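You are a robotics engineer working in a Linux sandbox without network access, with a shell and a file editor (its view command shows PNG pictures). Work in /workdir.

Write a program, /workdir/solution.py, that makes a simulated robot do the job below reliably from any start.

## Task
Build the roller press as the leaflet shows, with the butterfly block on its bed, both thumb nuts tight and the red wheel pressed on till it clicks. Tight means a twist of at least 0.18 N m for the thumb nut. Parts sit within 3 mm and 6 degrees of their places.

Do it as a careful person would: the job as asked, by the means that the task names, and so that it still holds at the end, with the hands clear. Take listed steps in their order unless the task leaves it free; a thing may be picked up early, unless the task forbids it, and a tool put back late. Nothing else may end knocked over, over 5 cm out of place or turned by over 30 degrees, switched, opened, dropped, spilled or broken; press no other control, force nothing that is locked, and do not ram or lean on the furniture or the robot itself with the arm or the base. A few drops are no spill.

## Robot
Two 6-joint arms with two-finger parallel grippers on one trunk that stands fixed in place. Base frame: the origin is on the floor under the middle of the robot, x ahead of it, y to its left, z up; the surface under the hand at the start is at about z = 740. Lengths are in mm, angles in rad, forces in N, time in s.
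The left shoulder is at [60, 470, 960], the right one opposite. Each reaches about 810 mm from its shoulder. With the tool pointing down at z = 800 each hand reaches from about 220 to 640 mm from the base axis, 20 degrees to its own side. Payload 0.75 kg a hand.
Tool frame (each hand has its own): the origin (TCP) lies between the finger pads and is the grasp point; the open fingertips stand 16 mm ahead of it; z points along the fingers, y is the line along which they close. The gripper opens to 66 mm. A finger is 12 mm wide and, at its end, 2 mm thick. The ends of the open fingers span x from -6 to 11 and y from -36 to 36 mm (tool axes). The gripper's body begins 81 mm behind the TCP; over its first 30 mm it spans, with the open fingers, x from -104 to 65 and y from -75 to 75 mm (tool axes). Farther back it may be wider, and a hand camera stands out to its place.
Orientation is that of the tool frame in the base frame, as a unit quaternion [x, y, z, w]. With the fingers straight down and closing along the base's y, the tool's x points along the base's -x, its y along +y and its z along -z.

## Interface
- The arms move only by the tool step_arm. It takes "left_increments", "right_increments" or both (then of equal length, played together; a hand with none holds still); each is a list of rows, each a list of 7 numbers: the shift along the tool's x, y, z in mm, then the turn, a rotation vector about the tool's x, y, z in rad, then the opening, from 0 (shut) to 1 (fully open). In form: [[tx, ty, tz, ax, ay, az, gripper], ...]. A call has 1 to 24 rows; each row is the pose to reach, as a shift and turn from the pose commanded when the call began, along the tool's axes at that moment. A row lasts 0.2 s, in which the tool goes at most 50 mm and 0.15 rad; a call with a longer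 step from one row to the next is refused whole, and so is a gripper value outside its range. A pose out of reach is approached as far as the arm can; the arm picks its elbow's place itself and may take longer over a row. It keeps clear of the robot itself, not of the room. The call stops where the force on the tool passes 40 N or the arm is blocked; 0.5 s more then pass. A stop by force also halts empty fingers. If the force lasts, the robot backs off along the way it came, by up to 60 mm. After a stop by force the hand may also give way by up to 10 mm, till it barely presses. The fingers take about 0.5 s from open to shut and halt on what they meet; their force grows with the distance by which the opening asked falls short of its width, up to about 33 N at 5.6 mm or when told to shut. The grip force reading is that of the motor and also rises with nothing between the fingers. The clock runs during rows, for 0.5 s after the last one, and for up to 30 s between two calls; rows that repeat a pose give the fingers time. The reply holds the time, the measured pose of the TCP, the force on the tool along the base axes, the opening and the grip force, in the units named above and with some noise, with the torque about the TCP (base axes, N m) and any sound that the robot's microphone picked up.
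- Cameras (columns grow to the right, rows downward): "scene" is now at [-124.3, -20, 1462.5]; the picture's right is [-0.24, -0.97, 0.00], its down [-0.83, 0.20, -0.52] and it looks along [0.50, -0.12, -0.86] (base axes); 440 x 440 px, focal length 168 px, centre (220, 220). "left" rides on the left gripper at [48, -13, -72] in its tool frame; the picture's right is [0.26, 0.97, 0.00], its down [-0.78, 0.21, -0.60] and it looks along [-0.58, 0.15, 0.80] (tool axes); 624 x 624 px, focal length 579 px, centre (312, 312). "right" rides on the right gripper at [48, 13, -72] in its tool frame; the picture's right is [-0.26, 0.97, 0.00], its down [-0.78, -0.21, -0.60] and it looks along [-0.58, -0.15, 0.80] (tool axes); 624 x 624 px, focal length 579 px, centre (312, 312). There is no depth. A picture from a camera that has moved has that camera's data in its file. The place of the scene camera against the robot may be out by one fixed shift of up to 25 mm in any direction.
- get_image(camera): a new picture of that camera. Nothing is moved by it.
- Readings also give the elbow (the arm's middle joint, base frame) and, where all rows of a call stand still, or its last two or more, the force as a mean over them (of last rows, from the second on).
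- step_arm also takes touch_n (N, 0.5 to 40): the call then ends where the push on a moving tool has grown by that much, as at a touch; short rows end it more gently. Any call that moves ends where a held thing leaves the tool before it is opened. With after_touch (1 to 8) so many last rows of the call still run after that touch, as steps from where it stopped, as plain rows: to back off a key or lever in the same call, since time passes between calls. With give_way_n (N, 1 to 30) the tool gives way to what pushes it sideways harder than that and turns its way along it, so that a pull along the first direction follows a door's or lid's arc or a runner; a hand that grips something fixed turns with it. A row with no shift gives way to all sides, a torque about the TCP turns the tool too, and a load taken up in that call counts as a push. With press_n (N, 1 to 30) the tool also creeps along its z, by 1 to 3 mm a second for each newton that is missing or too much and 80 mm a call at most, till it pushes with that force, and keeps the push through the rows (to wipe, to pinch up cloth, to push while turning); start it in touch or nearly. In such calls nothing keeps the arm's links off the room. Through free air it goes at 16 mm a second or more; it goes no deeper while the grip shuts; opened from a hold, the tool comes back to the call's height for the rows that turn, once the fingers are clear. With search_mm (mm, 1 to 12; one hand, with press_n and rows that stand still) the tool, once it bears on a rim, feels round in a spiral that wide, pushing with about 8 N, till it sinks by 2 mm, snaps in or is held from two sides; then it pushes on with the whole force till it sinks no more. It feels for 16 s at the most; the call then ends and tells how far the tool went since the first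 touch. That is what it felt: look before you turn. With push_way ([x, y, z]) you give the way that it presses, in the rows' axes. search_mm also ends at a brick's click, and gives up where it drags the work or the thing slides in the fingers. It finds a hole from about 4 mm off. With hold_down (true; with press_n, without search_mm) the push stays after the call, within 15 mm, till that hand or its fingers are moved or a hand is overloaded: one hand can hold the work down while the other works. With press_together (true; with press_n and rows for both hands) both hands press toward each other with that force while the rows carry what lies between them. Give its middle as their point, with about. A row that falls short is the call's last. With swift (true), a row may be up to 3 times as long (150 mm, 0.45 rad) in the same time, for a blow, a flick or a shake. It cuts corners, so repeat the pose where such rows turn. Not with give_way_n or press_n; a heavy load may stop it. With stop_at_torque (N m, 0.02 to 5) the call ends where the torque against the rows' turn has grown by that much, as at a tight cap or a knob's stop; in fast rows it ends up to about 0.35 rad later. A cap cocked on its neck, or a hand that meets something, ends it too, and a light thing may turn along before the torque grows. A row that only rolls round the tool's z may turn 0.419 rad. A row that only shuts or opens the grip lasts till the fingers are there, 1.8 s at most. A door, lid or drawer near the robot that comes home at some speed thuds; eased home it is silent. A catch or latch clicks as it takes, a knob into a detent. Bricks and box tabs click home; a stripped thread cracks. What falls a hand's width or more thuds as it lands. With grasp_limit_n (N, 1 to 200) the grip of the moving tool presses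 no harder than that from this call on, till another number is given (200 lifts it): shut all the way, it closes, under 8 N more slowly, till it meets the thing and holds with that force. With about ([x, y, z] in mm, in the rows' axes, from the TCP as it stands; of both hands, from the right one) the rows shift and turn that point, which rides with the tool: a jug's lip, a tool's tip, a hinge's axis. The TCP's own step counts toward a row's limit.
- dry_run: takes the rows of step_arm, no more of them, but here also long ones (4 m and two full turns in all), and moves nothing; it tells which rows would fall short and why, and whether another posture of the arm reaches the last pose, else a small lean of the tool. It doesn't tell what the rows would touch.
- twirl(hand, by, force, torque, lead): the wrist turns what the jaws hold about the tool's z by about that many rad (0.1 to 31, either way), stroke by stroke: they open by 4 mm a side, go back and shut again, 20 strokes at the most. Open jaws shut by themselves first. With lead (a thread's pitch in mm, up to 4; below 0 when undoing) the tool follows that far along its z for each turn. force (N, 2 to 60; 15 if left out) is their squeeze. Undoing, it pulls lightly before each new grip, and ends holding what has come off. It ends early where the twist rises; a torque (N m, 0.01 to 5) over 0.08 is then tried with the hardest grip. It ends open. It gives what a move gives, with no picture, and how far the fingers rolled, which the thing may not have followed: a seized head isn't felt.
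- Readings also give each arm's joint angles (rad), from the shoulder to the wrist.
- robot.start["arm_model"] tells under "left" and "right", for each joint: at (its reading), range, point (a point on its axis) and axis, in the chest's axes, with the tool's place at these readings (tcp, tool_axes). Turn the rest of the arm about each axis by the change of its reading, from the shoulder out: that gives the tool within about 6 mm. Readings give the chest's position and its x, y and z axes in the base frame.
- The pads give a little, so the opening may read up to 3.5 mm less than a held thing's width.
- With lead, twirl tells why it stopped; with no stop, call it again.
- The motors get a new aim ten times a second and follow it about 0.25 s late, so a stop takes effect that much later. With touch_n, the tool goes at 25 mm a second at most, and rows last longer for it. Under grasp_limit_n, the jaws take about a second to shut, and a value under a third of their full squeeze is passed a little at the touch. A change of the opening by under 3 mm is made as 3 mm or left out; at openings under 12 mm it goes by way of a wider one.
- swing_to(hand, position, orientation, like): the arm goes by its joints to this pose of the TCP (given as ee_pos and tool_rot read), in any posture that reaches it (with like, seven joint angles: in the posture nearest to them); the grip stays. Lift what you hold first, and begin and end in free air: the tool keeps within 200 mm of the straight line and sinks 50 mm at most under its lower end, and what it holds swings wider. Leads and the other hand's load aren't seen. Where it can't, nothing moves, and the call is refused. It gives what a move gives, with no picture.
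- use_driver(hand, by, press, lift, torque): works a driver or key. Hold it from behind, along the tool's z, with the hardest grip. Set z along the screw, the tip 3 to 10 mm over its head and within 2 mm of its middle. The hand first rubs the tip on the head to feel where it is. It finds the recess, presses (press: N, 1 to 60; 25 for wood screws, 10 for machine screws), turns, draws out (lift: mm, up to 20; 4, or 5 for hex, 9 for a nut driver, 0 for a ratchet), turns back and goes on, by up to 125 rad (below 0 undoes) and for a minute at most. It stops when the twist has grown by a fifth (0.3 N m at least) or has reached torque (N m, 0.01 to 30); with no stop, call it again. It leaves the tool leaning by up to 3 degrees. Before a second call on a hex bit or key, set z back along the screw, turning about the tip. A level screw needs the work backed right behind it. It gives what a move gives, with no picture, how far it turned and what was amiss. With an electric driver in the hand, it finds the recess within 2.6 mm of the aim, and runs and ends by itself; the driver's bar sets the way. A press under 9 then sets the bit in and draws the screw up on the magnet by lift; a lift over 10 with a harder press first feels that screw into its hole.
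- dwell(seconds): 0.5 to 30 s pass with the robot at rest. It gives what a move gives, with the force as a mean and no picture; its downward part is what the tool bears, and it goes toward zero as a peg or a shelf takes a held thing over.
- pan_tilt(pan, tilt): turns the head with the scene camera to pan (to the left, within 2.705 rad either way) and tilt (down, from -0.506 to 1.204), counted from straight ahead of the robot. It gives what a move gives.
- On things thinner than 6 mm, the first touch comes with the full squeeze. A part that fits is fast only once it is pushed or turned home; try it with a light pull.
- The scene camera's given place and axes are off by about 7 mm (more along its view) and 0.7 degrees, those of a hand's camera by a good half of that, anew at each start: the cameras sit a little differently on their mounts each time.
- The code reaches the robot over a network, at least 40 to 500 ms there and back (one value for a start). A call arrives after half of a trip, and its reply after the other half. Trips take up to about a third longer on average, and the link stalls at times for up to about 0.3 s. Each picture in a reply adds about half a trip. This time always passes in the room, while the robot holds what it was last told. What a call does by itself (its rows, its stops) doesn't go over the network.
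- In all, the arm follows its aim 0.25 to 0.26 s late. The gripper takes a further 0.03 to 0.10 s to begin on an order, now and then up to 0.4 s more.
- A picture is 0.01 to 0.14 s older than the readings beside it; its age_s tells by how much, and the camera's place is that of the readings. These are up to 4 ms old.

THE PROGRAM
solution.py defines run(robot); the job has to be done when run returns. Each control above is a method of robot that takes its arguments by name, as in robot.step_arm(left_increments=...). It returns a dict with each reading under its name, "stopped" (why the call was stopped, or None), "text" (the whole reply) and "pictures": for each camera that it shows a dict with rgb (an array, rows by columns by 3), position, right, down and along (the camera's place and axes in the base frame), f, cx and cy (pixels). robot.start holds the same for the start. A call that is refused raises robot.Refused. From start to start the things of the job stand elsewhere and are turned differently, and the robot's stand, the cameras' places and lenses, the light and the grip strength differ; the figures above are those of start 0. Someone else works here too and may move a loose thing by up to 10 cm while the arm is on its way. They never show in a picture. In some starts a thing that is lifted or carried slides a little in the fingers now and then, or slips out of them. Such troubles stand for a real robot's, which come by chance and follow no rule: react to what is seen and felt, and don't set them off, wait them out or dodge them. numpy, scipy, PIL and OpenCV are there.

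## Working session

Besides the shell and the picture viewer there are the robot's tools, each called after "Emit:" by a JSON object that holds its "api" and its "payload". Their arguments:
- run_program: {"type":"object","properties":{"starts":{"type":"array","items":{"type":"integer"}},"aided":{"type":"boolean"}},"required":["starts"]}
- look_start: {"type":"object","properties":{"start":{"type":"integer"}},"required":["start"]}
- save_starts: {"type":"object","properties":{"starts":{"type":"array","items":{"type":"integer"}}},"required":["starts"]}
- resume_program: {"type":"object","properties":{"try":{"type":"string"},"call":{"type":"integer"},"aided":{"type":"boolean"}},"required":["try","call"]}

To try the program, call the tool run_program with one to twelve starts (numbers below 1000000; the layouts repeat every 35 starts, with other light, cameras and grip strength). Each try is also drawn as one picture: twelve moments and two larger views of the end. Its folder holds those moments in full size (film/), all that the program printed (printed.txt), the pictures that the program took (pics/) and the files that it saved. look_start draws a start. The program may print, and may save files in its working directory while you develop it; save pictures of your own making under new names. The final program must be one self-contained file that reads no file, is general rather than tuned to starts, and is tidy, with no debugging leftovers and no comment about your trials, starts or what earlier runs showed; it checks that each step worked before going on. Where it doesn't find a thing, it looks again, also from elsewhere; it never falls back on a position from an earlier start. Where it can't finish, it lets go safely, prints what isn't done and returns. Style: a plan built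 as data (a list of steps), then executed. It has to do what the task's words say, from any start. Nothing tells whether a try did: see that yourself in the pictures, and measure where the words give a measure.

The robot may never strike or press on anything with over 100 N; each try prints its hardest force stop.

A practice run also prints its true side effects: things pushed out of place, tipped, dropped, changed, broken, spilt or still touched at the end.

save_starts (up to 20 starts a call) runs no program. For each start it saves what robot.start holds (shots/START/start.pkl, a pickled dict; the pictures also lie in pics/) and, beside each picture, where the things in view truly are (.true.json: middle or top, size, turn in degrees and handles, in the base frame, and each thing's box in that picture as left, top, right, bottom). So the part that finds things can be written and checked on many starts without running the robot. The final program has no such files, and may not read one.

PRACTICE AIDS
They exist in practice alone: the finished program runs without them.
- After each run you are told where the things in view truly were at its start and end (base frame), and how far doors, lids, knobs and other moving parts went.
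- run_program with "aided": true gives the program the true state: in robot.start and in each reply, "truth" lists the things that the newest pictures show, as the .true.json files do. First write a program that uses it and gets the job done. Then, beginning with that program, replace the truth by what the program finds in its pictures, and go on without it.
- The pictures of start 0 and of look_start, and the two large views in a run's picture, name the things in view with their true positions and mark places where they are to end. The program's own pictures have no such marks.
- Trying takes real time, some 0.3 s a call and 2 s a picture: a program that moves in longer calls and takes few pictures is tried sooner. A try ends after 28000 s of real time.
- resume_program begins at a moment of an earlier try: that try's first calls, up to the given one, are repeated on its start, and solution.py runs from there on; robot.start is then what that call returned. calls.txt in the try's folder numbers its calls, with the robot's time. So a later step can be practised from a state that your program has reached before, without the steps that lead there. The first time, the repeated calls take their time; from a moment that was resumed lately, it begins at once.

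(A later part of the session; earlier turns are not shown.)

```bash
cd /workdir/dev && cat sight.py shape.py
```

```text
from parts import *
from belief import *


def ramp(x, none, full):
    return np.clip((x - none) / (full - none), 0, 1)


def glare(v):
    return np.maximum(ramp(v, 1.3, 1.5), ramp(v, 1.03, 1.15) * ramp(v / v.max(), 0.8, 0.9))


PAINTS = {
    "green": lambda r, b, v: ramp(r, -0.08, -0.25) * ramp(b, 0.25, 0.1),
    "teal": lambda r, b, v: ramp(r, -0.15, -0.4) * ramp(b, -0.3, -0.15) * ramp(b, 0.45, 0.3),
    "gold": lambda r, b, v: np.maximum(ramp(b, -0.35, -0.6) * ramp(r, 0.8, 0.55), 0.85 * glare(v)),
    "blue": lambda r, b, v: ramp(b, 0.1, 0.25) * ramp(r, -0.05, -0.2),
    "red": lambda r, b, v: ramp(r, 0.35, 0.6),
    "warm": lambda r, b, v: ramp(r - b, 0, 0.15) * ramp(r, -0.2, -0.1),
    "white": lambda r, b, v: ramp(v, 0.25, 0.55) * ramp(abs(r - b - 0.2), 0.6, 0.3) * ramp(r, -0.2, -0.1),
    "paper": lambda r, b, v: ramp(v, 0.6, 1.1) * ramp(abs(r - b - 0.1), 0.35, 0.15),
    "steel": lambda r, b, v: ramp(np.hypot(r, b), 0.5, 0.25),
    "grey": lambda r, b, v: ramp(r - b, 0.24, 0.12) * ramp(v, 0.3, 0.55) * ramp(r, -0.3, -0.15),
    "dark": lambda r, b, v: (0.45 + 0.55 * ramp(v, 0.95, 0.65)) * ramp(v, 1.2, 1) * ramp(np.hypot(r, b), 0.45, 0.25),
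    "black": lambda r, b, v: (0.3 * ramp(v, 0.7, 0.45) + 0.7 * ramp(v, 0.95, 0.78)) * ramp(np.hypot(r, b), 0.5, 0.3),
}


class Picture:
    """One picture, and the fitting of shapes to its edges. Poses here are in the camera's frame."""

    def __init__(self, data, eye, covers):
        self.rgb, self.eye, self.q, self.covers = data["rgb"], eye, eye.q, covers
        self.f, self.centre = data["f"], np.array([data["cx"], data["cy"]]) - 0.5
        self.size = np.array(self.rgb.shape[1::-1])
        self.tones = cv2.GaussianBlur(16 * np.sqrt(self.rgb.astype(np.float32) + 8), (0, 0), 0.7)
        self._maps = {}

    def pose(self):
        return self.eye.camera(self.q)

    def pixels(self, points):
        return points[..., :2] / np.maximum(points[..., 2:], 1) * self.f + self.centre

    def paint(self, name):
        """How well each pixel matches a paint."""
        if name not in self._maps:
            red, green, blue = cv2.GaussianBlur(self.rgb.astype(np.float32) + 6, (0, 0), 1).transpose(2, 0, 1)
            self._maps[name] = PAINTS[name](np.log(red / green), np.log(blue / green), green / np.percentile(green, 70))
        return self._maps[name]

    def slopes(self):
        """How clearly an edge runs across each of eight directions at each pixel."""
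        if "slopes" not in self._maps:
            gx, gy = cv2.Sobel(self.tones, -1, 1, 0) / 8, cv2.Sobel(self.tones, -1, 0, 1) / 8
            xx, xy, yy = (cv2.GaussianBlur((a * b).sum(2), (0, 0), 0.8) for a, b in ((gx, gx), (gx, gy), (gy, gy)))
            total = np.sqrt(xx + yy)
            sharp = np.maximum(total - 0.7 * cv2.GaussianBlur(total, (0, 0), 3) - 0.4, 0)
            clear = sharp / (sharp + 2)
            self._maps["slopes"] = [clear * ((xx * c * c + 2 * xy * c * s + yy * s * s) / (xx + yy + 1e-3)) ** 4
                                    for c, s in circle(1, n=16)[:8].astype(np.float32)]
        return self._maps["slopes"]

    def shows(self, points, blockers):
        """Which points lie within the picture with nothing in front of them."""
        u = self.pixels(points)
        clear = (points[:, 2] > 15) & (u > 3).all(1) & (u < self.size - 4).all(1)
        for solid, T, grow in blockers:
            middle = apply(T, solid.middle)
            along = np.clip(points @ middle / (points * points).sum(1), 0, 1)
            k = np.flatnonzero(clear & (np.linalg.norm(along[:, None] * points - middle, axis=1) < solid.radius + grow))
            if len(k):
                back = inv(T)
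                clear[k] = ~solid.hides(back[:3, 3], apply(back, points[k]), grow)
        return clear

    def edge_lines(self, shape, T, blockers, most=400):
        """For the edge points in view: pixel, normal, weight, and how the pose moves them along the normal."""
        k, outline = shape.edges_from(inv(T)[:3, 3])
        total = len(k)
        keep = np.flatnonzero(self.shows(apply(T, shape.points[k]), blockers))
        share = len(keep) / max(total, 1)
        keep = keep[np.unique(np.linspace(0, len(keep) - 1, min(most, len(keep))).astype(int))]
        k, P = k[keep], apply(T, shape.points[k[keep]])
        u = self.pixels(P)
        t = unit(self.pixels(P + 0.05 * shape.along[k] @ T[:3, :3].T) - u + 1e-12)
        n = np.c_[-t[:, 1], t[:, 0]]
        g = self.f / P[:, 2:] * np.c_[n, -(n * P[:, :2]).sum(1) / P[:, 2]] @ T[:3, :3]
        J = np.c_[g, np.cross(shape.points[k], g)]
        if shape.spin is not None:
            J[:, 3 + shape.spin] = 0
        return u, n, np.where(outline[keep], 1, 0.5), J, share

    def peaks(self, u, n, reach):
        """The sharpest edges that cross each normal within reach: their offsets and how clear they are."""
        s = np.arange(-reach - 3, reach + 3.1, 0.5)
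        lines = u[:, None] + s[:, None] * n[:, None]
        across = []
        for side in (-2, -1, 0, 1, 2):
            at = (lines + side * (n[:, None, ::-1] * (1, -1))).astype(np.float32)
            across.append(cv2.remap(self.tones, at[..., 0], at[..., 1], cv2.INTER_LINEAR, borderMode=cv2.BORDER_REPLICATE))
        change = np.array(across)[:, :, 4:] - np.array(across)[:, :, :-4]
        slope = np.linalg.norm(change.mean(0), axis=2) / 2
        steady = 2 * slope / (np.linalg.norm(change, axis=3).mean(0) + 0.3)
        before, here, after = slope[:, 3:-5], slope[:, 4:-4], slope[:, 5:-3]
        sharp = np.maximum(here - 0.7 * np.minimum(slope[:, :-8], slope[:, 8:]), 0) * steady[:, 4:-4] ** 2
        clear = np.where((here >= before) & (here > after), sharp ** 2 / (sharp ** 2 + 6), 0)
        offset = s[6:-6] + 0.25 * (before - after) / np.minimum(before - 2 * here + after, -1e-6)
        best = np.argsort(-clear, axis=1)[:, :int(2 + reach / 3)]
        clear = np.take_along_axis(clear, best, 1)
        return np.where(clear > 0, np.take_along_axis(offset, best, 1), 0), clear

    def fit(self, shape, start, cov, blockers, guess=None, known=False):
        """The pose near start, within the doubt cov, at which the shape's edges lie best on the picture's.

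        The paint counts for little if it is known what the thing is."""
        stiff, root = inv(cov), np.linalg.cholesky(cov)
        rng = np.random.default_rng(0)
        T = start if guess is None else guess
        for wide in (1, 0.25, 0, 0):
            u, n, weight, J, share = self.edge_lines(shape, T, blockers, 150 if wide else 400)
            if len(u) < 15:
                return None
            home = untwist(inv(T) @ start)
            blur = wide * np.percentile(np.linalg.norm(J @ root, axis=1), 80)
            if wide and blur < 0.6:
                continue
            offset, clear = self.peaks(u, n, min(int(2.5 * blur + 2.5), 60))
            worth = weight[:, None] * clear * min(1, 60 / weight.sum())
            tries = np.zeros((1, 6))
            if wide:
                tries = np.vstack([tries, wide * rng.normal(size=(500, 6)) * rng.uniform(0.3, 1.4, (500, 1)) @ root.T])
            for sigma, keep in zip(np.geomspace(max(blur / 2.5, 0.9), 0.7, 6), (40, 40, 20, 20, 10, 10)):
                miss = offset - (tries @ J.T)[..., None]
                near = worth * np.exp(-0.5 * np.minimum((miss / sigma) ** 2, 50))
                score = near.max(2).sum(1) - 0.25 * ((tries - home) @ stiff * (tries - home)).sum(1)
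                top = np.argsort(-score)[:keep]
                nearest = near[top].argmax(2)[..., None]
                w = np.take_along_axis(near[top], nearest, 2)[..., 0] / (0.7 * sigma) ** 2
                miss = np.take_along_axis(miss[top], nearest, 2)[..., 0]
                information = J.T * w[:, None] @ J
                pull = (w * miss) @ J
                step = np.linalg.solve(information + stiff, (pull + (home - tries[top]) @ stiff)[..., None])[..., 0]
                tries = tries[top] + step
            T = T @ twist(tries[0])
        moved = untwist(inv(start) @ T)
        hit = (clear * np.exp(-0.5 * (offset - J @ tries[0][:, None]) ** 2 / 0.9 ** 2)).max(1)
        overall, across = hit @ weight / weight.sum(), weight * (circle(1, n=12)[:6] @ n.T) ** 4
        edges = np.sqrt(overall * ((across @ hit + 4 * overall) / (across.sum(1) + 4)).min())
        return Fit(T, information[0], pull[0] + information[0] @ (moved - step[0]), edges,
                   max(self.paint_match(shape, T, blockers), 0.7 * known), share, moved @ stiff @ moved)

    def paint_match(self, shape, T, blockers):
        k = shape.spots_from(inv(T)[:3, 3])
        k = k[self.shows(apply(T, shape.spots[k]), blockers)]
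        x, y = self.pixels(apply(T, shape.spots[k])).round().astype(int).T
        shares = [(self.paint(name)[y, x][shape.paint[k] == name]) for name in set(shape.paint[k])]
        weights = [np.sqrt(len(share)) for share in shares]
        return np.average([share.mean() for share in shares], weights=weights) if shares else 0.5

    def scan(self, shape, poses, odds, count=5):
        """Slides the shape over the picture near each pose; gives the best few with their scores."""
        radius = shape.radius * self.f / apply(poses[0], shape.middle)[2]
        cell = max(1, round(2 ** (round(2 * np.log2(radius / 18)) / 2)))
        reach, names = int(0.8 * radius / cell) + 2, sorted(set(shape.paint) - {""})
        maps = self._coarse(cell, names)
        edges, spots = (np.array(k) for k in zip(*(shape.glance(eye) for eye in inv(poses)[:, :3, 3])))
        turned = lambda points: points @ poses[:, :3, :3].transpose(0, 2, 1) + poses[:, None, :3, 3]
        u = self.pixels(turned(shape.points[edges]))
        t = self.pixels(turned(shape.points[edges] + 0.1 * shape.along[edges])) - u
        layer = np.round(np.arctan2(t[..., 0], -t[..., 1]) / (np.pi / 8)).astype(int) % 8
        windows = np.lib.stride_tricks.sliding_window_view(maps, (2 * reach + 1,) * 2, axis=(1, 2))

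        def mean(layers, at):
            x, y = np.moveaxis(np.clip(((at + 0.5) // cell).astype(int) + 48 - reach, 0, windows.shape[1] - 1), -1, 0)
            return sum(windows[layers[:, i], y[:, i], x[:, i]] for i in range(layers.shape[1])) / layers.shape[1]

        paint = mean(8 + np.searchsorted(names, shape.paint[spots]), self.pixels(turned(shape.spots[spots])))
        scores = (mean(layer, u) * paint ** 2).reshape(len(poses), -1) * np.c_[odds]
        found = []
        for i in np.argsort(-scores.max(1))[:40]:
            y, x = np.divmod(scores[i].argmax(), 2 * reach + 1)
            depth = apply(poses[i], shape.middle)[2]
            T = shifted(poses[i], np.array([x - reach, y - reach, 0]) * cell * depth / self.f)
            if len(found) < count and all(shape_gap(shape, T, other) > 0.22 for _, other in found):
                found.append((scores[i].max(), T))
        return found

    def covered(self):
        """Where the robot fills the picture."""
        if "covered" not in self._maps:
            mask = np.zeros(self.rgb.shape[:2], np.uint8)
            for solid, T, _ in self.covers:
                for piece in solid.pieces:
                    points = apply(T, piece)
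                    if (points[:, 2] > 5).all():
                        cv2.fillConvexPoly(mask, cv2.convexHull(self.pixels(points).astype(np.int32)), 1)
            self._maps["covered"] = cv2.dilate(mask, np.ones((9, 9))) > 0
        return self._maps["covered"]

    def _coarse(self, cell, names):
        layers = []
        for name in [*range(8), *names]:
            if (name, cell) not in self._maps:
                painted = isinstance(name, str)
                fine = self.paint(name) if painted else cv2.dilate(self.slopes()[name], np.ones((cell | 1, cell | 1)))
                unseen = 0.6 if painted else 0.15
                fine = np.where(self.covered(), np.float32(unseen), fine)
                small = cv2.resize(fine, None, fx=1 / cell, fy=1 / cell, interpolation=cv2.INTER_AREA)
                self._maps[name, cell] = np.pad(cv2.GaussianBlur(small, (0, 0), 0.8), 48, constant_values=unseen)
            layers.append(self._maps[name, cell])
        return np.array(layers)

    def blobs(self, name, radius, wanted):
        """The middles of patches of a paint, of about this radius in pixels."""
        paint = cv2.resize(self.paint(name) * ~self.covered(), None, fx=0.25, fy=0.25, interpolation=cv2.INTER_AREA)
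        busy = cv2.resize(np.max(self.slopes(), axis=0), paint.shape[::-1], interpolation=cv2.INTER_AREA)
        full = cv2.GaussianBlur(paint, (0, 0), radius / 10)
        heat = full * cv2.GaussianBlur(busy * cv2.dilate(paint, np.ones((3, 3))), (0, 0), radius / 7) * (full > 0.2)
        while heat.max() > 0.004:
            y, x = np.unravel_index(heat.argmax(), heat.shape)
            cv2.circle(heat, (int(x), int(y)), int(radius / 4) + 1, 0, -1)
            ray = np.r_[(np.array([x, y]) * 4 + 1.5 - self.centre) / self.f, 1]
            if wanted(ray):
                yield ray


def shape_gap(shape, A, B):
    """How unlike two poses of a shape are, in radii."""
    step = untwist(inv(A) @ B)
    turn = np.linalg.norm(step[3:])
    if shape.spin is not None:
        turn = np.linalg.norm(A[:3, shape.spin] - B[:3, shape.spin])
    return turn + np.linalg.norm(apply(A, shape.middle) - apply(B, shape.middle)) / shape.radius


class Fit:
    """A pose fitted to a picture: how sure it is, and how well edges and paint bear it out."""

    def __init__(self, T, information, pull, edges, paint, share, surprise):
        self.T, self.information, self.pull = T, information, pull
        self.edges, self.paint, self.share, self.surprise = edges, paint, share, surprise
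        self.quality = edges * min(1, paint / 0.8)
        self.good = self.quality > 0.45 and surprise < 40
        self.verdict = self.quality - 0.4 if surprise < 40 else -0.3
from geo import *


class Solid:
    """A union of convex pieces."""

    def __init__(self, pieces, step=12.0):
        self.pieces, self.corners = pieces, np.vstack(pieces)
        self.hulls = [ConvexHull(piece) for piece in pieces]
        planes = [np.unique(hull.equations.round(6), axis=0) for hull in self.hulls]
        self.first = np.cumsum([0] + [len(p) for p in planes[:-1]])
        self.planes = np.vstack(planes)
        self.low, self.high = self.corners.min(0), self.corners.max(0)
        self.middle = (self.low + self.high) / 2
        self.radius = np.linalg.norm(self.corners - self.middle, axis=1).max()
        edges = []
        for piece, hull in zip(pieces, self.hulls):
            for i, around in enumerate(hull.neighbors):
                for k, j in enumerate(around):
                    n1, n2 = hull.equations[[i, j], :3]
                    if j > i and n1 @ n2 < 0.9999:
                        edges.append((*piece[np.delete(hull.simplices[i], k)], n1, n2))
        self.edges = self._sample(edges, step)
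        probes = np.vstack([self.corners, self.edges[:, 0]])
        self.probes = probes[np.unique((probes / step).round(), axis=0, return_index=True)[1]]

    @staticmethod
    def _sample(edges, step):
        """Points along the edges, each with the edge's direction and the normals of its two faces."""
        rows = []
        for a, b, n1, n2 in edges:
            length = np.linalg.norm(b - a)
            count = int(length / step + 0.7)
            rows += [(a + (b - a) * (k + 0.5) / count, (b - a) / length, n1, n2) for k in range(count)]
        return np.array(rows)

    def nearest(self, points, limit):
        """How near the nearest of the points comes, or limit if that is less."""
        points = points[((points > self.low - limit) & (points < self.high + limit)).all(1)]
        return min(self.distance(points).min(), limit) if len(points) else limit

    def distance(self, points):
        """How far points lie outside (a lower bound); below zero inside."""
        d = points @ self.planes[:, :3].T + self.planes[:, 3]
        return np.maximum.reduceat(d, self.first, axis=1).min(1)

    def hides(self, eye, points, grow=-0.03):
        """Which of the sight lines from the eye to the points pass through the solid."""
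        start = self.planes[:, :3] @ eye + self.planes[:, 3] - grow
        rate = (points - eye) @ self.planes[:, :3].T
        t = -start / np.where(abs(rate) < 1e-9, 1e-9, rate)
        enter = np.maximum.reduceat(np.where(rate < 0, t, -np.inf), self.first, axis=1)
        leave = np.minimum.reduceat(np.where(rate >= 0, t, np.inf), self.first, axis=1)
        return (np.maximum(enter, 0) < np.minimum(leave, 1)).any(1)

    def skin(self, count):
        """Points strewn evenly over the surface, with their normals and the numbers of their pieces."""
        rng = np.random.default_rng(0)
        faces = np.vstack([piece[hull.simplices] for piece, hull in zip(self.pieces, self.hulls)])
        normals = np.vstack([hull.equations[:, :3] for hull in self.hulls])
        owner = np.concatenate([[i] * len(hull.simplices) for i, hull in enumerate(self.hulls)])
        area = np.linalg.norm(np.cross(faces[:, 1] - faces[:, 0], faces[:, 2] - faces[:, 0]), axis=1)
        k = np.searchsorted(np.cumsum(area), (np.arange(count) + 0.5) / count * area.sum())
        k = rng.permutation(k)
        points = (faces[k] * rng.dirichlet((1, 1, 1), count)[:, :, None]).sum(1)
        outer = self.distance(points + 0.1 * normals[k]) > 0.05
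        return points[outer], normals[k][outer], owner[k][outer]


class Shape(Solid):
    """A solid with what a camera can see of it: points along its edges, and spots of its paints."""

    def __init__(self, pieces, paints, marks=(), step=2.0, spin=None):
        super().__init__(pieces, step)
        self.spin = spin
        rows = self.edges
        turn = np.radians(np.arange(5, 360, 10))[:, None, None]
        ring = rows[:, 0] + 0.05 * (np.cos(turn) * rows[:, 2] + np.sin(turn) * np.cross(rows[:, 1], rows[:, 2]))
        filled = np.mean([self.distance(points) < 1e-4 for points in ring], axis=0)
        smooth = (rows[:, 2] * rows[:, 3]).sum(1) > 0.9
        rows = rows[np.where(smooth, filled < 0.52, (abs(filled - 0.5) > 0.07) & (filled < 0.93))]
        rows = rows[np.unique((rows[:, 0] / (0.3 * step)).round(), axis=0, return_index=True)[1]]
        solid = len(rows)
        for line, normal, _ in marks:
            flat = [(a, b, normal, -np.array(normal)) for a, b in zip(line, np.roll(line, 1, axis=0))]
            rows = np.vstack([rows, self._sample(flat, step)])
        self.drawn = np.arange(len(rows)) >= solid
        self.points, self.along, self.n1, self.n2 = rows.transpose(1, 0, 2)
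        self.smooth = (self.n1 * self.n2).sum(1) > 0.9
        self.spots, self.facing, owner = self.skin(600)
        self.paint = np.array(paints, dtype=object)[np.minimum(owner, len(paints) - 1)]
        for line, normal, paint in marks:
            across = np.flatnonzero(np.array(normal) == 0)
            outline = line[:, across].astype(np.float32)
            inside = [cv2.pointPolygonTest(outline, tuple(spot[across]), False) > 0 for spot in self.spots]
            self.paint[inside & (self.facing @ normal > 0.9)] = paint
        self._views = {}

    def edges_from(self, eye):
        """The edge points that show from the eye, and for each whether it lies on the outline."""
        f1, f2 = ((eye - self.points) * self.n1).sum(1), ((eye - self.points) * self.n2).sum(1)
        k = np.flatnonzero(np.where(self.smooth, f1 * f2 < 0, (f1 > 0) | ((f2 > 0) & ~self.drawn)))
        k = k[~self.hides(eye, self.points[k])]
        return k, f1[k] * f2[k] < 0

    def spots_from(self, eye):
        slant = (unit(eye - self.spots) * self.facing).sum(1)
        k = np.flatnonzero((slant > np.linspace(0.1, 0.9, len(slant))) & (self.paint != ""))
        return k[~self.hides(eye, self.spots[k])]

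    def glance(self, eye):
        """A few edge points and spots that show from about there; kept for the next time."""
        key = tuple(np.round(unit(eye - self.middle) * 7))
        if key not in self._views:
            edges, outline = self.edges_from(eye)
            order = np.argsort(np.random.default_rng(0).random(len(edges)) * np.where(outline, 0.4, 1))
            self._views[key] = np.resize(edges[order], 80), np.resize(self.spots_from(eye), 30)
        return self._views[key]
```

```bash
cd /workdir/dev && cat reach.py layout.py
```

```text
from world import *

SLAB = Solid([box(-400, 1400, -1200, 1200, TABLE - 200, TABLE)], 2000)
SHELF = Solid([box(0, 500, 0, 600, -100, 310)], 25)
SWEEP = Solid([prism(circle(115, n=12), 2, -160, -75)], 25)
HAND_OUTLINE = np.insert(np.vstack([*finger_pieces(), *palm_pieces(-1, 1)]), 3, 1, axis=1)
BACK_OFF = 45.0
HOVER = 14.0


class Room:
    """A set of obstacles, and the tool poses among them that have led to trouble."""

    def __init__(self, obstacles, snags=()):
        self.snags = snags
        self.obstacles = [(solid, T, inv(T)) for solid, T in obstacles]
        self.backs = np.array([back for _, _, back in self.obstacles])
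        self.low, self.high = np.array([(solid.low, solid.high) for solid, _ in obstacles]).transpose(1, 0, 2)

    def gap(self, movers, limit):
        """How near the movers come to an obstacle, or limit if that is less."""
        for solid, T in movers:
            middle = (self.backs @ T @ np.append(solid.middle, 1))[:, :3]
            apart = np.linalg.norm(middle - middle.clip(self.low, self.high), axis=1) - solid.radius
            for k in np.flatnonzero(apart < limit):
                other, _, back = self.obstacles[k]
                M = back @ T
                limit = other.nearest(apply(M, solid.probes), limit)
                limit = solid.nearest(apply(inv(M), other.probes), limit)
                if limit <= 0:
                    return 0.0
        return limit


def obstacles(world, *but):
    """The table, the robot's own plate, the shelf to the left of the table, and the things."""
    furniture = [(SLAB, np.eye(4)), (ROBOT_PLATE, np.eye(4)), (SHELF, pose((*world.middle() + (35, 465), TABLE)))]
    return furniture + [(thing.shape, thing.pose()) for thing in world.real() if thing not in but]


def room_in(world, *but, also=()):
    return Room(obstacles(world, *but) + list(also), world.snags)


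def strain(q):
    """How awkward postures are: stretched out, near a joint's end, or out of reach (inf)."""
    stretched = np.maximum(0.95 - q[..., 2], 0) / 0.25
    cramped = np.maximum(0.25 - np.minimum(q - LOWEST, HIGHEST - q), 0) / 0.12
    return np.where(q[..., 2] > 0.42, stretched ** 2 + (cramped ** 2).sum(-1), np.inf)


def off_robot(tools):
    """Whether a hand in these poses keeps off the robot's own plate."""
    x, z = np.moveaxis(tools[..., [0, 2], :] @ HAND_OUTLINE.T, -2, 0)
    return ((x > ROBOT_PLATE.high[0]) | (z > ROBOT_PLATE.high[2])).all(-1)


class Grasp:
    """Where the tool is in a thing's frame while it holds it."""

    def __init__(self, T, width, cost=0.0):
        self.T, self.width, self.cost = T, width, cost


@functools.cache
def grasps(kind):
    """The grasps of a kind in which nothing but the pads touch it."""
    leans = [0] if kind is NUT else range(-140, 141, 10) if kind in (BEARING, PRESSER) else range(-70, 71, 10)
    itself, found = Room([(kind.shape, np.eye(4))]), []
    for (across, width, point, cost), flip, lean in itertools.product(kind.pinches, (0, 180), leans):
        dip = 5 * (abs(np.sin(np.radians(lean))) + np.cos(np.radians(lean)) - 1)
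        R = rot("z", 90 * (1 - across) + flip) @ DOWN @ rot("y", lean)
        T = pose(np.add(point, (0, 0, dip)), R) @ inv(PAD)
        if all(itself.gap(hand_solids(T @ pose((0, 0, -back)), width + 6), 2) >= 2 for back in (0, 15, 30, 45)):
            found.append(Grasp(T, width, cost + (lean / 35) ** 2 + 2.5 * (0.6 + T[0, 2]) * (kind is WHEEL)))
    return found


class Berth:
    """A place at which a thing is taken up or put down, with the ways in which a hand can do so.

    The thing moves along way over the length of travel; the open hand moves along its fingers."""

    def __init__(self, kind, T, way, travel, room, spare, only=None):
        self.kind, self.T, self.room, self.spare, self.grasps = kind, T, room, spare, only or grasps(kind)
        self.way, self.travel = np.array(way, float), travel
        self.options = [(grasp, T @ twin @ grasp.T) for grasp in self.grasps for twin in kind.twins]
        self.index = np.repeat(np.arange(len(self.grasps)), len(kind.twins))
        self.tools = np.array([tool for _, tool in self.options])
        self.stations = np.stack([self.tools @ pose((0, 0, -BACK_OFF)), self.tools, shifted(self.tools, self.way * travel)], 1)
        self.crowding = np.where(self.tools[:, 2, 2] < -0.25, np.nan, np.inf)
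        self.chosen, self.shunned = {}, np.zeros(len(self.options))
        for snag in room.snags:
            self.shunned += 3 * (np.linalg.norm((self.tools - snag)[:, :3] / (0.6, 0.6, 0.6, 40), axis=(1, 2)) < 1)

    def serving(self, only):
        """The same berth for these grasps."""
        return self if only is self.grasps else Berth(self.kind, self.T, self.way, self.travel, self.room, self.spare, only)

    def twin(self, k):
        return self.kind.twins[k % len(self.kind.twins)]

    def opening(self, k):
        return min(self.options[k][0].width + self.spare, OPEN)

    def tightness(self, k):
        """The cost of the hand's coming close to other things with option k."""
        if np.isnan(self.crowding[k]):
            grasp, tool = self.options[k]
            sweep = [(tool @ pose((0, 0, -back)), self.opening(k)) for back in np.linspace(0, BACK_OFF, 4)]
            sweep += [(shifted(tool, self.way * up), grasp.width) for up in np.arange(self.travel, 0, -15)]
            gap = 6.0
            for T, opening in sweep:
                gap = gap and self.room.gap(hand_solids(T, opening), gap)
            self.crowding[k] = ((6 - gap) / 3) ** 2 if gap > 0.9 else np.inf
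        return self.crowding[k]

    def strains(self, arm, frames=np.eye(4), wanted=True):
        """The arm's strain for each option that is wanted, with the berth put into each of the frames."""
        live = np.flatnonzero((self.crowding != np.inf) & wanted)
        tools = frames[..., None, None, :, :] @ self.stations[live]
        q = arm.joints(tools, rough=True)
        costs = np.full(frames.shape[:-2] + (len(self.options),), np.inf)
        steady = (abs(q - q[..., 1:2, :]).max((-1, -2)) < 1) & off_robot(tools[..., 1:, :, :]).all(-1)
        costs[..., live] = np.where(steady, strain(q) @ (0.2, 0.4, 0.4) + self.shunned[live], np.inf)
        return costs

    def best(self, arm):
        """For each grasp, the cheapest option and its cost."""
        if arm not in self.chosen:
            costs = self.strains(arm).reshape(-1, len(self.kind.twins))
            for g, row in enumerate(costs):
                least = np.inf
                for k in np.argsort(row):
                    row[k] = row[k] + self.tightness(g * len(row) + k) if row[k] < least - 0.3 else np.inf
                    least = min(least, row[k])
            self.chosen[arm] = np.arange(len(costs)) * costs.shape[1] + costs.argmin(1), costs.min(1)
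        return self.chosen[arm]

    def costs_in(self, arms, frames, given):
        """The least cost in each of the frames, over the arms and over the grasps that have a cost given."""
        costs = []
        for arm, prior in zip(arms, given):
            prior = (prior + np.array([grasp.cost for grasp in self.grasps]))[self.index]
            own = np.full(len(prior), np.inf)
            for k in np.argsort(prior):
                if prior[k] < own.min() + 4:
                    own[k] = prior[k] + self.tightness(k)
            costs.append((self.strains(arm, frames, own < own.min() + 4) + own).min(1))
        return np.min(costs, axis=0)

    def costs(self, arms):
        return [self.best(arm)[1] for arm in arms]


class Anywhere(Berth):
    """Stands in for a berth that is yet to be chosen, and so counts as within easy reach."""

    def strains(self, arm):
        return np.where(self.crowding == np.inf, np.inf, 0)


class Hold:
    """Stands in for the berth of a thing that is in a hand already: only the grasp that it is held by will do."""

    def __init__(self, thing):
        self.arm, self.grasps = thing.carrier, [Grasp(inv(thing.place.value), thing.carrier.width + 0.8)]

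    def best(self, arm):
        return [0], np.array([0 if arm is self.arm else np.inf])

    def costs(self, arms):
        return [self.best(arm)[1] for arm in arms]


class Carry:
    """The easiest way for one of the arms to take a thing from one berth to another in one grip."""

    def __init__(self, thing, pick, place, arms):
        self.thing, self.pick, self.place = thing, pick, place.serving(pick.grasps)
        costs = np.add(pick.costs(arms), self.place.costs(arms)) + [grasp.cost for grasp in pick.grasps]
        a, g = np.unravel_index(costs.argmin(), costs.shape)
        self.cost, self.arm = costs[a, g], arms[a]
        self.taking, self.putting = pick.best(self.arm)[0][g], self.place.best(self.arm)[0][g]


def movers(arm, q, held):
    """The parts of an arm that may meet something, with what it holds."""
    solids = arm_solids(arm, q)[:4]
    return solids + [(thing.shape, solids[2][1] @ thing.place.value) for thing in held]


def route(arm, goal, room, held, margin=18.0):
    """A clear way to the goal, as three paths of joint angles: up and out, across, and in. None if there is none."""

    @functools.cache
    def clear(a, b, need):
        count = int(abs(np.subtract(b, a)) @ (600, 600, 450, 200, 250, 120) / 25) + 2
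        stations = np.random.default_rng(0).permutation(np.linspace(a, b, count))
        return all(room.gap(movers(arm, q, held), need) >= need for q in stations)

    def open_path(path, need):
        return all(clear(tuple(a), tuple(b), need) for a, b in zip(path, path[1:]))

    def ways_out(q):
        T, gap = arm.tool(q), room.gap(movers(arm, q, held), margin)
        home = unit((arm.shoulder - T)[:3, 3] * (1, 1, 0))
        ways = [np.array([q])]
        for lean in (np.zeros(3), 0.55 * home, 0.7 * unit(T[:3, 3] * (-1, -1, 0)), -T[:3, 2] / max(-T[2, 2], 0.5) * (1, 1, 0)):
            way = [q, *arm.joints(np.array([shifted(T, up * (lean + UP)) for up in range(30, 181, 30)]))]
            for n in range(1, len(way)):
                if not (abs(way[n] - way[n - 1]).max() < 0.5 and open_path(way[n - 1:n + 1], 0.6 * gap - 0.5)):
                    break
                ways.append(np.array(way[:n + 1]))
        return ways

    legs = [(out, np.array([out[-1], *over, back[-1]]), back[::-1]) for out, back, over
            in itertools.product(ways_out(arm.q), ways_out(goal), ([], [parked(arm)]))]
    legs.sort(key=lambda paths: np.linalg.norm(np.diff(np.vstack(paths), axis=0)[:, :3], axis=1).sum())
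    for need in (margin, margin / 2, margin / 4):
        for paths in legs:
            if all(clear(end, end, need) for end in map(tuple, paths[1])) and open_path(paths[1], need):
                return [path[1:] for path in paths]
    return None


def parked(arm):
    return arm.joints(pose((290, 0.9 * arm.shoulder[1, 3], 1020), DOWN))


def views(arm, focus, bearings, slopes, distances):
    """The joints and the camera poses at which an arm's camera looks at the focus."""
    ahead = np.degrees(np.arctan2(*(focus - arm.shoulder[:3, 3])[1::-1]))
    turns = Rotation.from_euler("ZY", [(ahead + b, s) for b in bearings for s in slopes], degrees=True).as_matrix()
    cameras = np.array([pose(focus - d * R[:, 0], R[:, [1, 2, 0]]) for R in turns for d in distances])
    q = arm.joints(cameras @ inv(arm.lens.value))
    easy = strain(q) < 3
    return q[easy], cameras[easy]
from reach import *

LIFT = 22.0
DETOUR = 9.0


def pick_berth(world, thing, *gone):
    if thing.carrier in world.arms:
        return Hold(thing)
    return Berth(thing.kind, thing.pose(), UP, LIFT, room_in(world, thing, *gone), 10)


def place_berth(step, frame, room):
    way, short = frame[:3, :3] @ step.way, step.short + 1
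    return Berth(step.kind, shifted(frame @ step.place, way * short), way, step.travel + HOVER - short, room, 7)


def choose_site(world, steps):
    """The pose for the base, near the table's front edge, from which the arms can build with the least trouble."""
    base, (x, y) = world.of(BASE)[0], world.middle()
    here, gone = base.pose(), [base]
    ys, yaws = np.arange(-45, 86, 10) + y, np.arange(0, 360, 9)
    sites = np.array([pose((max(x - 140, 305), b, here[2, 3]), rot("z", yaw)) for b in ys for yaw in yaws])
    costs = abs((np.tile(yaws, len(ys)) - yaw_of(here) + 180) % 360 - 180) / 25 + 8 * sites[:, 0, 0] ** 2
    built = [(BASE.shape, np.eye(4)), (SLAB, pose((0, 0, -here[2, 3])))]
    for step in steps:
        place = place_berth(step, np.eye(4), Room(built))
        built.append((step.kind.shape, step.place))
        things = sorted(set(world.of(step.kind)) - set(gone), key=lambda thing: thing.middle()[0])[:1]
        detour = place.costs_in(world.arms, sites, (0, 0)) + DETOUR
        direct = [place.costs_in(world.arms, sites, pick_berth(world, thing, *gone).costs(world.arms)) for thing in things]
        costs += np.min([detour, *direct], axis=0, initial=80)
        gone += things
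    costs = uniform_filter(costs.reshape(len(ys), -1), 3, mode=("nearest", "wrap")).ravel()
    others = [thing for thing in world.real() if thing is not base]
    boards = Room([(thing.shape, thing.pose()) for thing in others])
    parts = Room([(thing.shape, thing.pose()) for thing in others if thing.kind is not BOARD])
    for site in sites[np.argsort(costs)]:
        if boards.gap([(BASE.shape, site)], 8) >= 8 and parts.gap([(BASE.shape, site)], 25) >= 25:
            return site
    return here


def free_spots(world, thing):
    """Points between the arms at which a thing can stand clear of the others, on the table or on a board."""
    x, y = world.middle()
    radius = np.linalg.norm((thing.shape.corners - thing.shape.middle)[:, :2], axis=1).max()
    others = [apply(other.pose(), other.shape.corners) for other in world.real() if other is not thing and other.kind is not BOARD]
    spots = np.array([(a, b, TABLE) for a in np.arange(max(x - 175, 240), 560, 20) for b in np.arange(-260, 261, 20)])
    clear = spots[:, 0] - radius / 2 > x - 190
    for corners in others + world.stands:
        outline = ConvexHull(corners[:, :2]).equations
        clear &= (spots[:, :2] @ outline[:, :2].T + outline[:, 2]).max(1) > radius + 16
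    for board in world.of(BOARD):
        outside = (abs(apply(inv(board.pose()), spots)[:, :2]) - board.shape.high[:2]).max(1)
        clear &= abs(outside) > min(radius, 38) + 6
        spots[outside < 0, 2] += board.shape.high[2]
    return spots[clear]


def resting(kind, lie, sort=Berth):
    """The berth of a kind that lies in a given way on a bare top, with its middle over the origin."""
    corners = kind.shape.corners @ lie.T
    T = pose(-(lie @ kind.shape.middle) * (1, 1, 0) - (0, 0, corners[:, 2].min()), lie)
    return sort(kind, T, UP, LIFT, Room([(SLAB, pose((0, 0, -TABLE)))]), 10)


def relay(world, thing, pick, lie, *onward):
    """The cost of a detour by way of a spot on the table, from which the thing can go on to the berths given, and its first carry."""
    kind, spot = thing.kind, resting(thing.kind, lie)
    yaws = range(0, 360, 20) if kind is not NUT else [0]
    frames = np.array([pose(point, rot("z", yaw)) for point in free_spots(world, thing) for yaw in yaws])
    room, best = room_in(world, thing), (np.inf, None)
    if len(frames):
        costs = sum(spot.serving(berth.grasps).costs_in(world.arms, frames, berth.costs(world.arms)) for berth in (pick, *onward))
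        for _ in range(12):
            k = costs.argmin()
            if costs[k] >= best[0] - 0.5:
                break
            real = Berth(kind, frames[k] @ spot.T, UP, LIFT, room, 10)
            carries = [Carry(thing, pick, real, world.arms), *(Carry(thing, real, place, world.arms) for place in onward)]
            best = cheapest([best, (sum(carry.cost for carry in carries), carries[0])])
            costs += 3 * (np.linalg.norm(frames[:, :3, 3] - frames[k, :3, 3], axis=1) < 30)
    return best


def cheapest(choices):
    return min([(np.inf, None), *choices], key=lambda choice: choice[0])


def next_carry(world, things, place):
    """The carry with which one of the things is best begun on its way to a place; None if there is none."""
    kind, direct = place.kind, [Carry(thing, pick_berth(world, thing), place, world.arms) for thing in things]
    best = cheapest((carry.cost, carry) for carry in direct)
    if best[0] > DETOUR:
        cost, carry = cheapest(relay(world, carry.thing, carry.pick, UPRIGHT, place) for carry in direct)
        best = cheapest([best, (cost + DETOUR - 3, carry)])
    if best[1] is None:
        standing = resting(kind, UPRIGHT, Anywhere)
        best = cheapest(relay(world, carry.thing, carry.pick, lie, standing) for carry in direct for lie in kind.lies)
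    return best[1]


def lay_down(world, thing):
    """The carry that puts a held thing down somewhere, in any way; None if there is none."""
    return cheapest(relay(world, thing, Hold(thing), lie) for lie in thing.kind.lies)[1]
```

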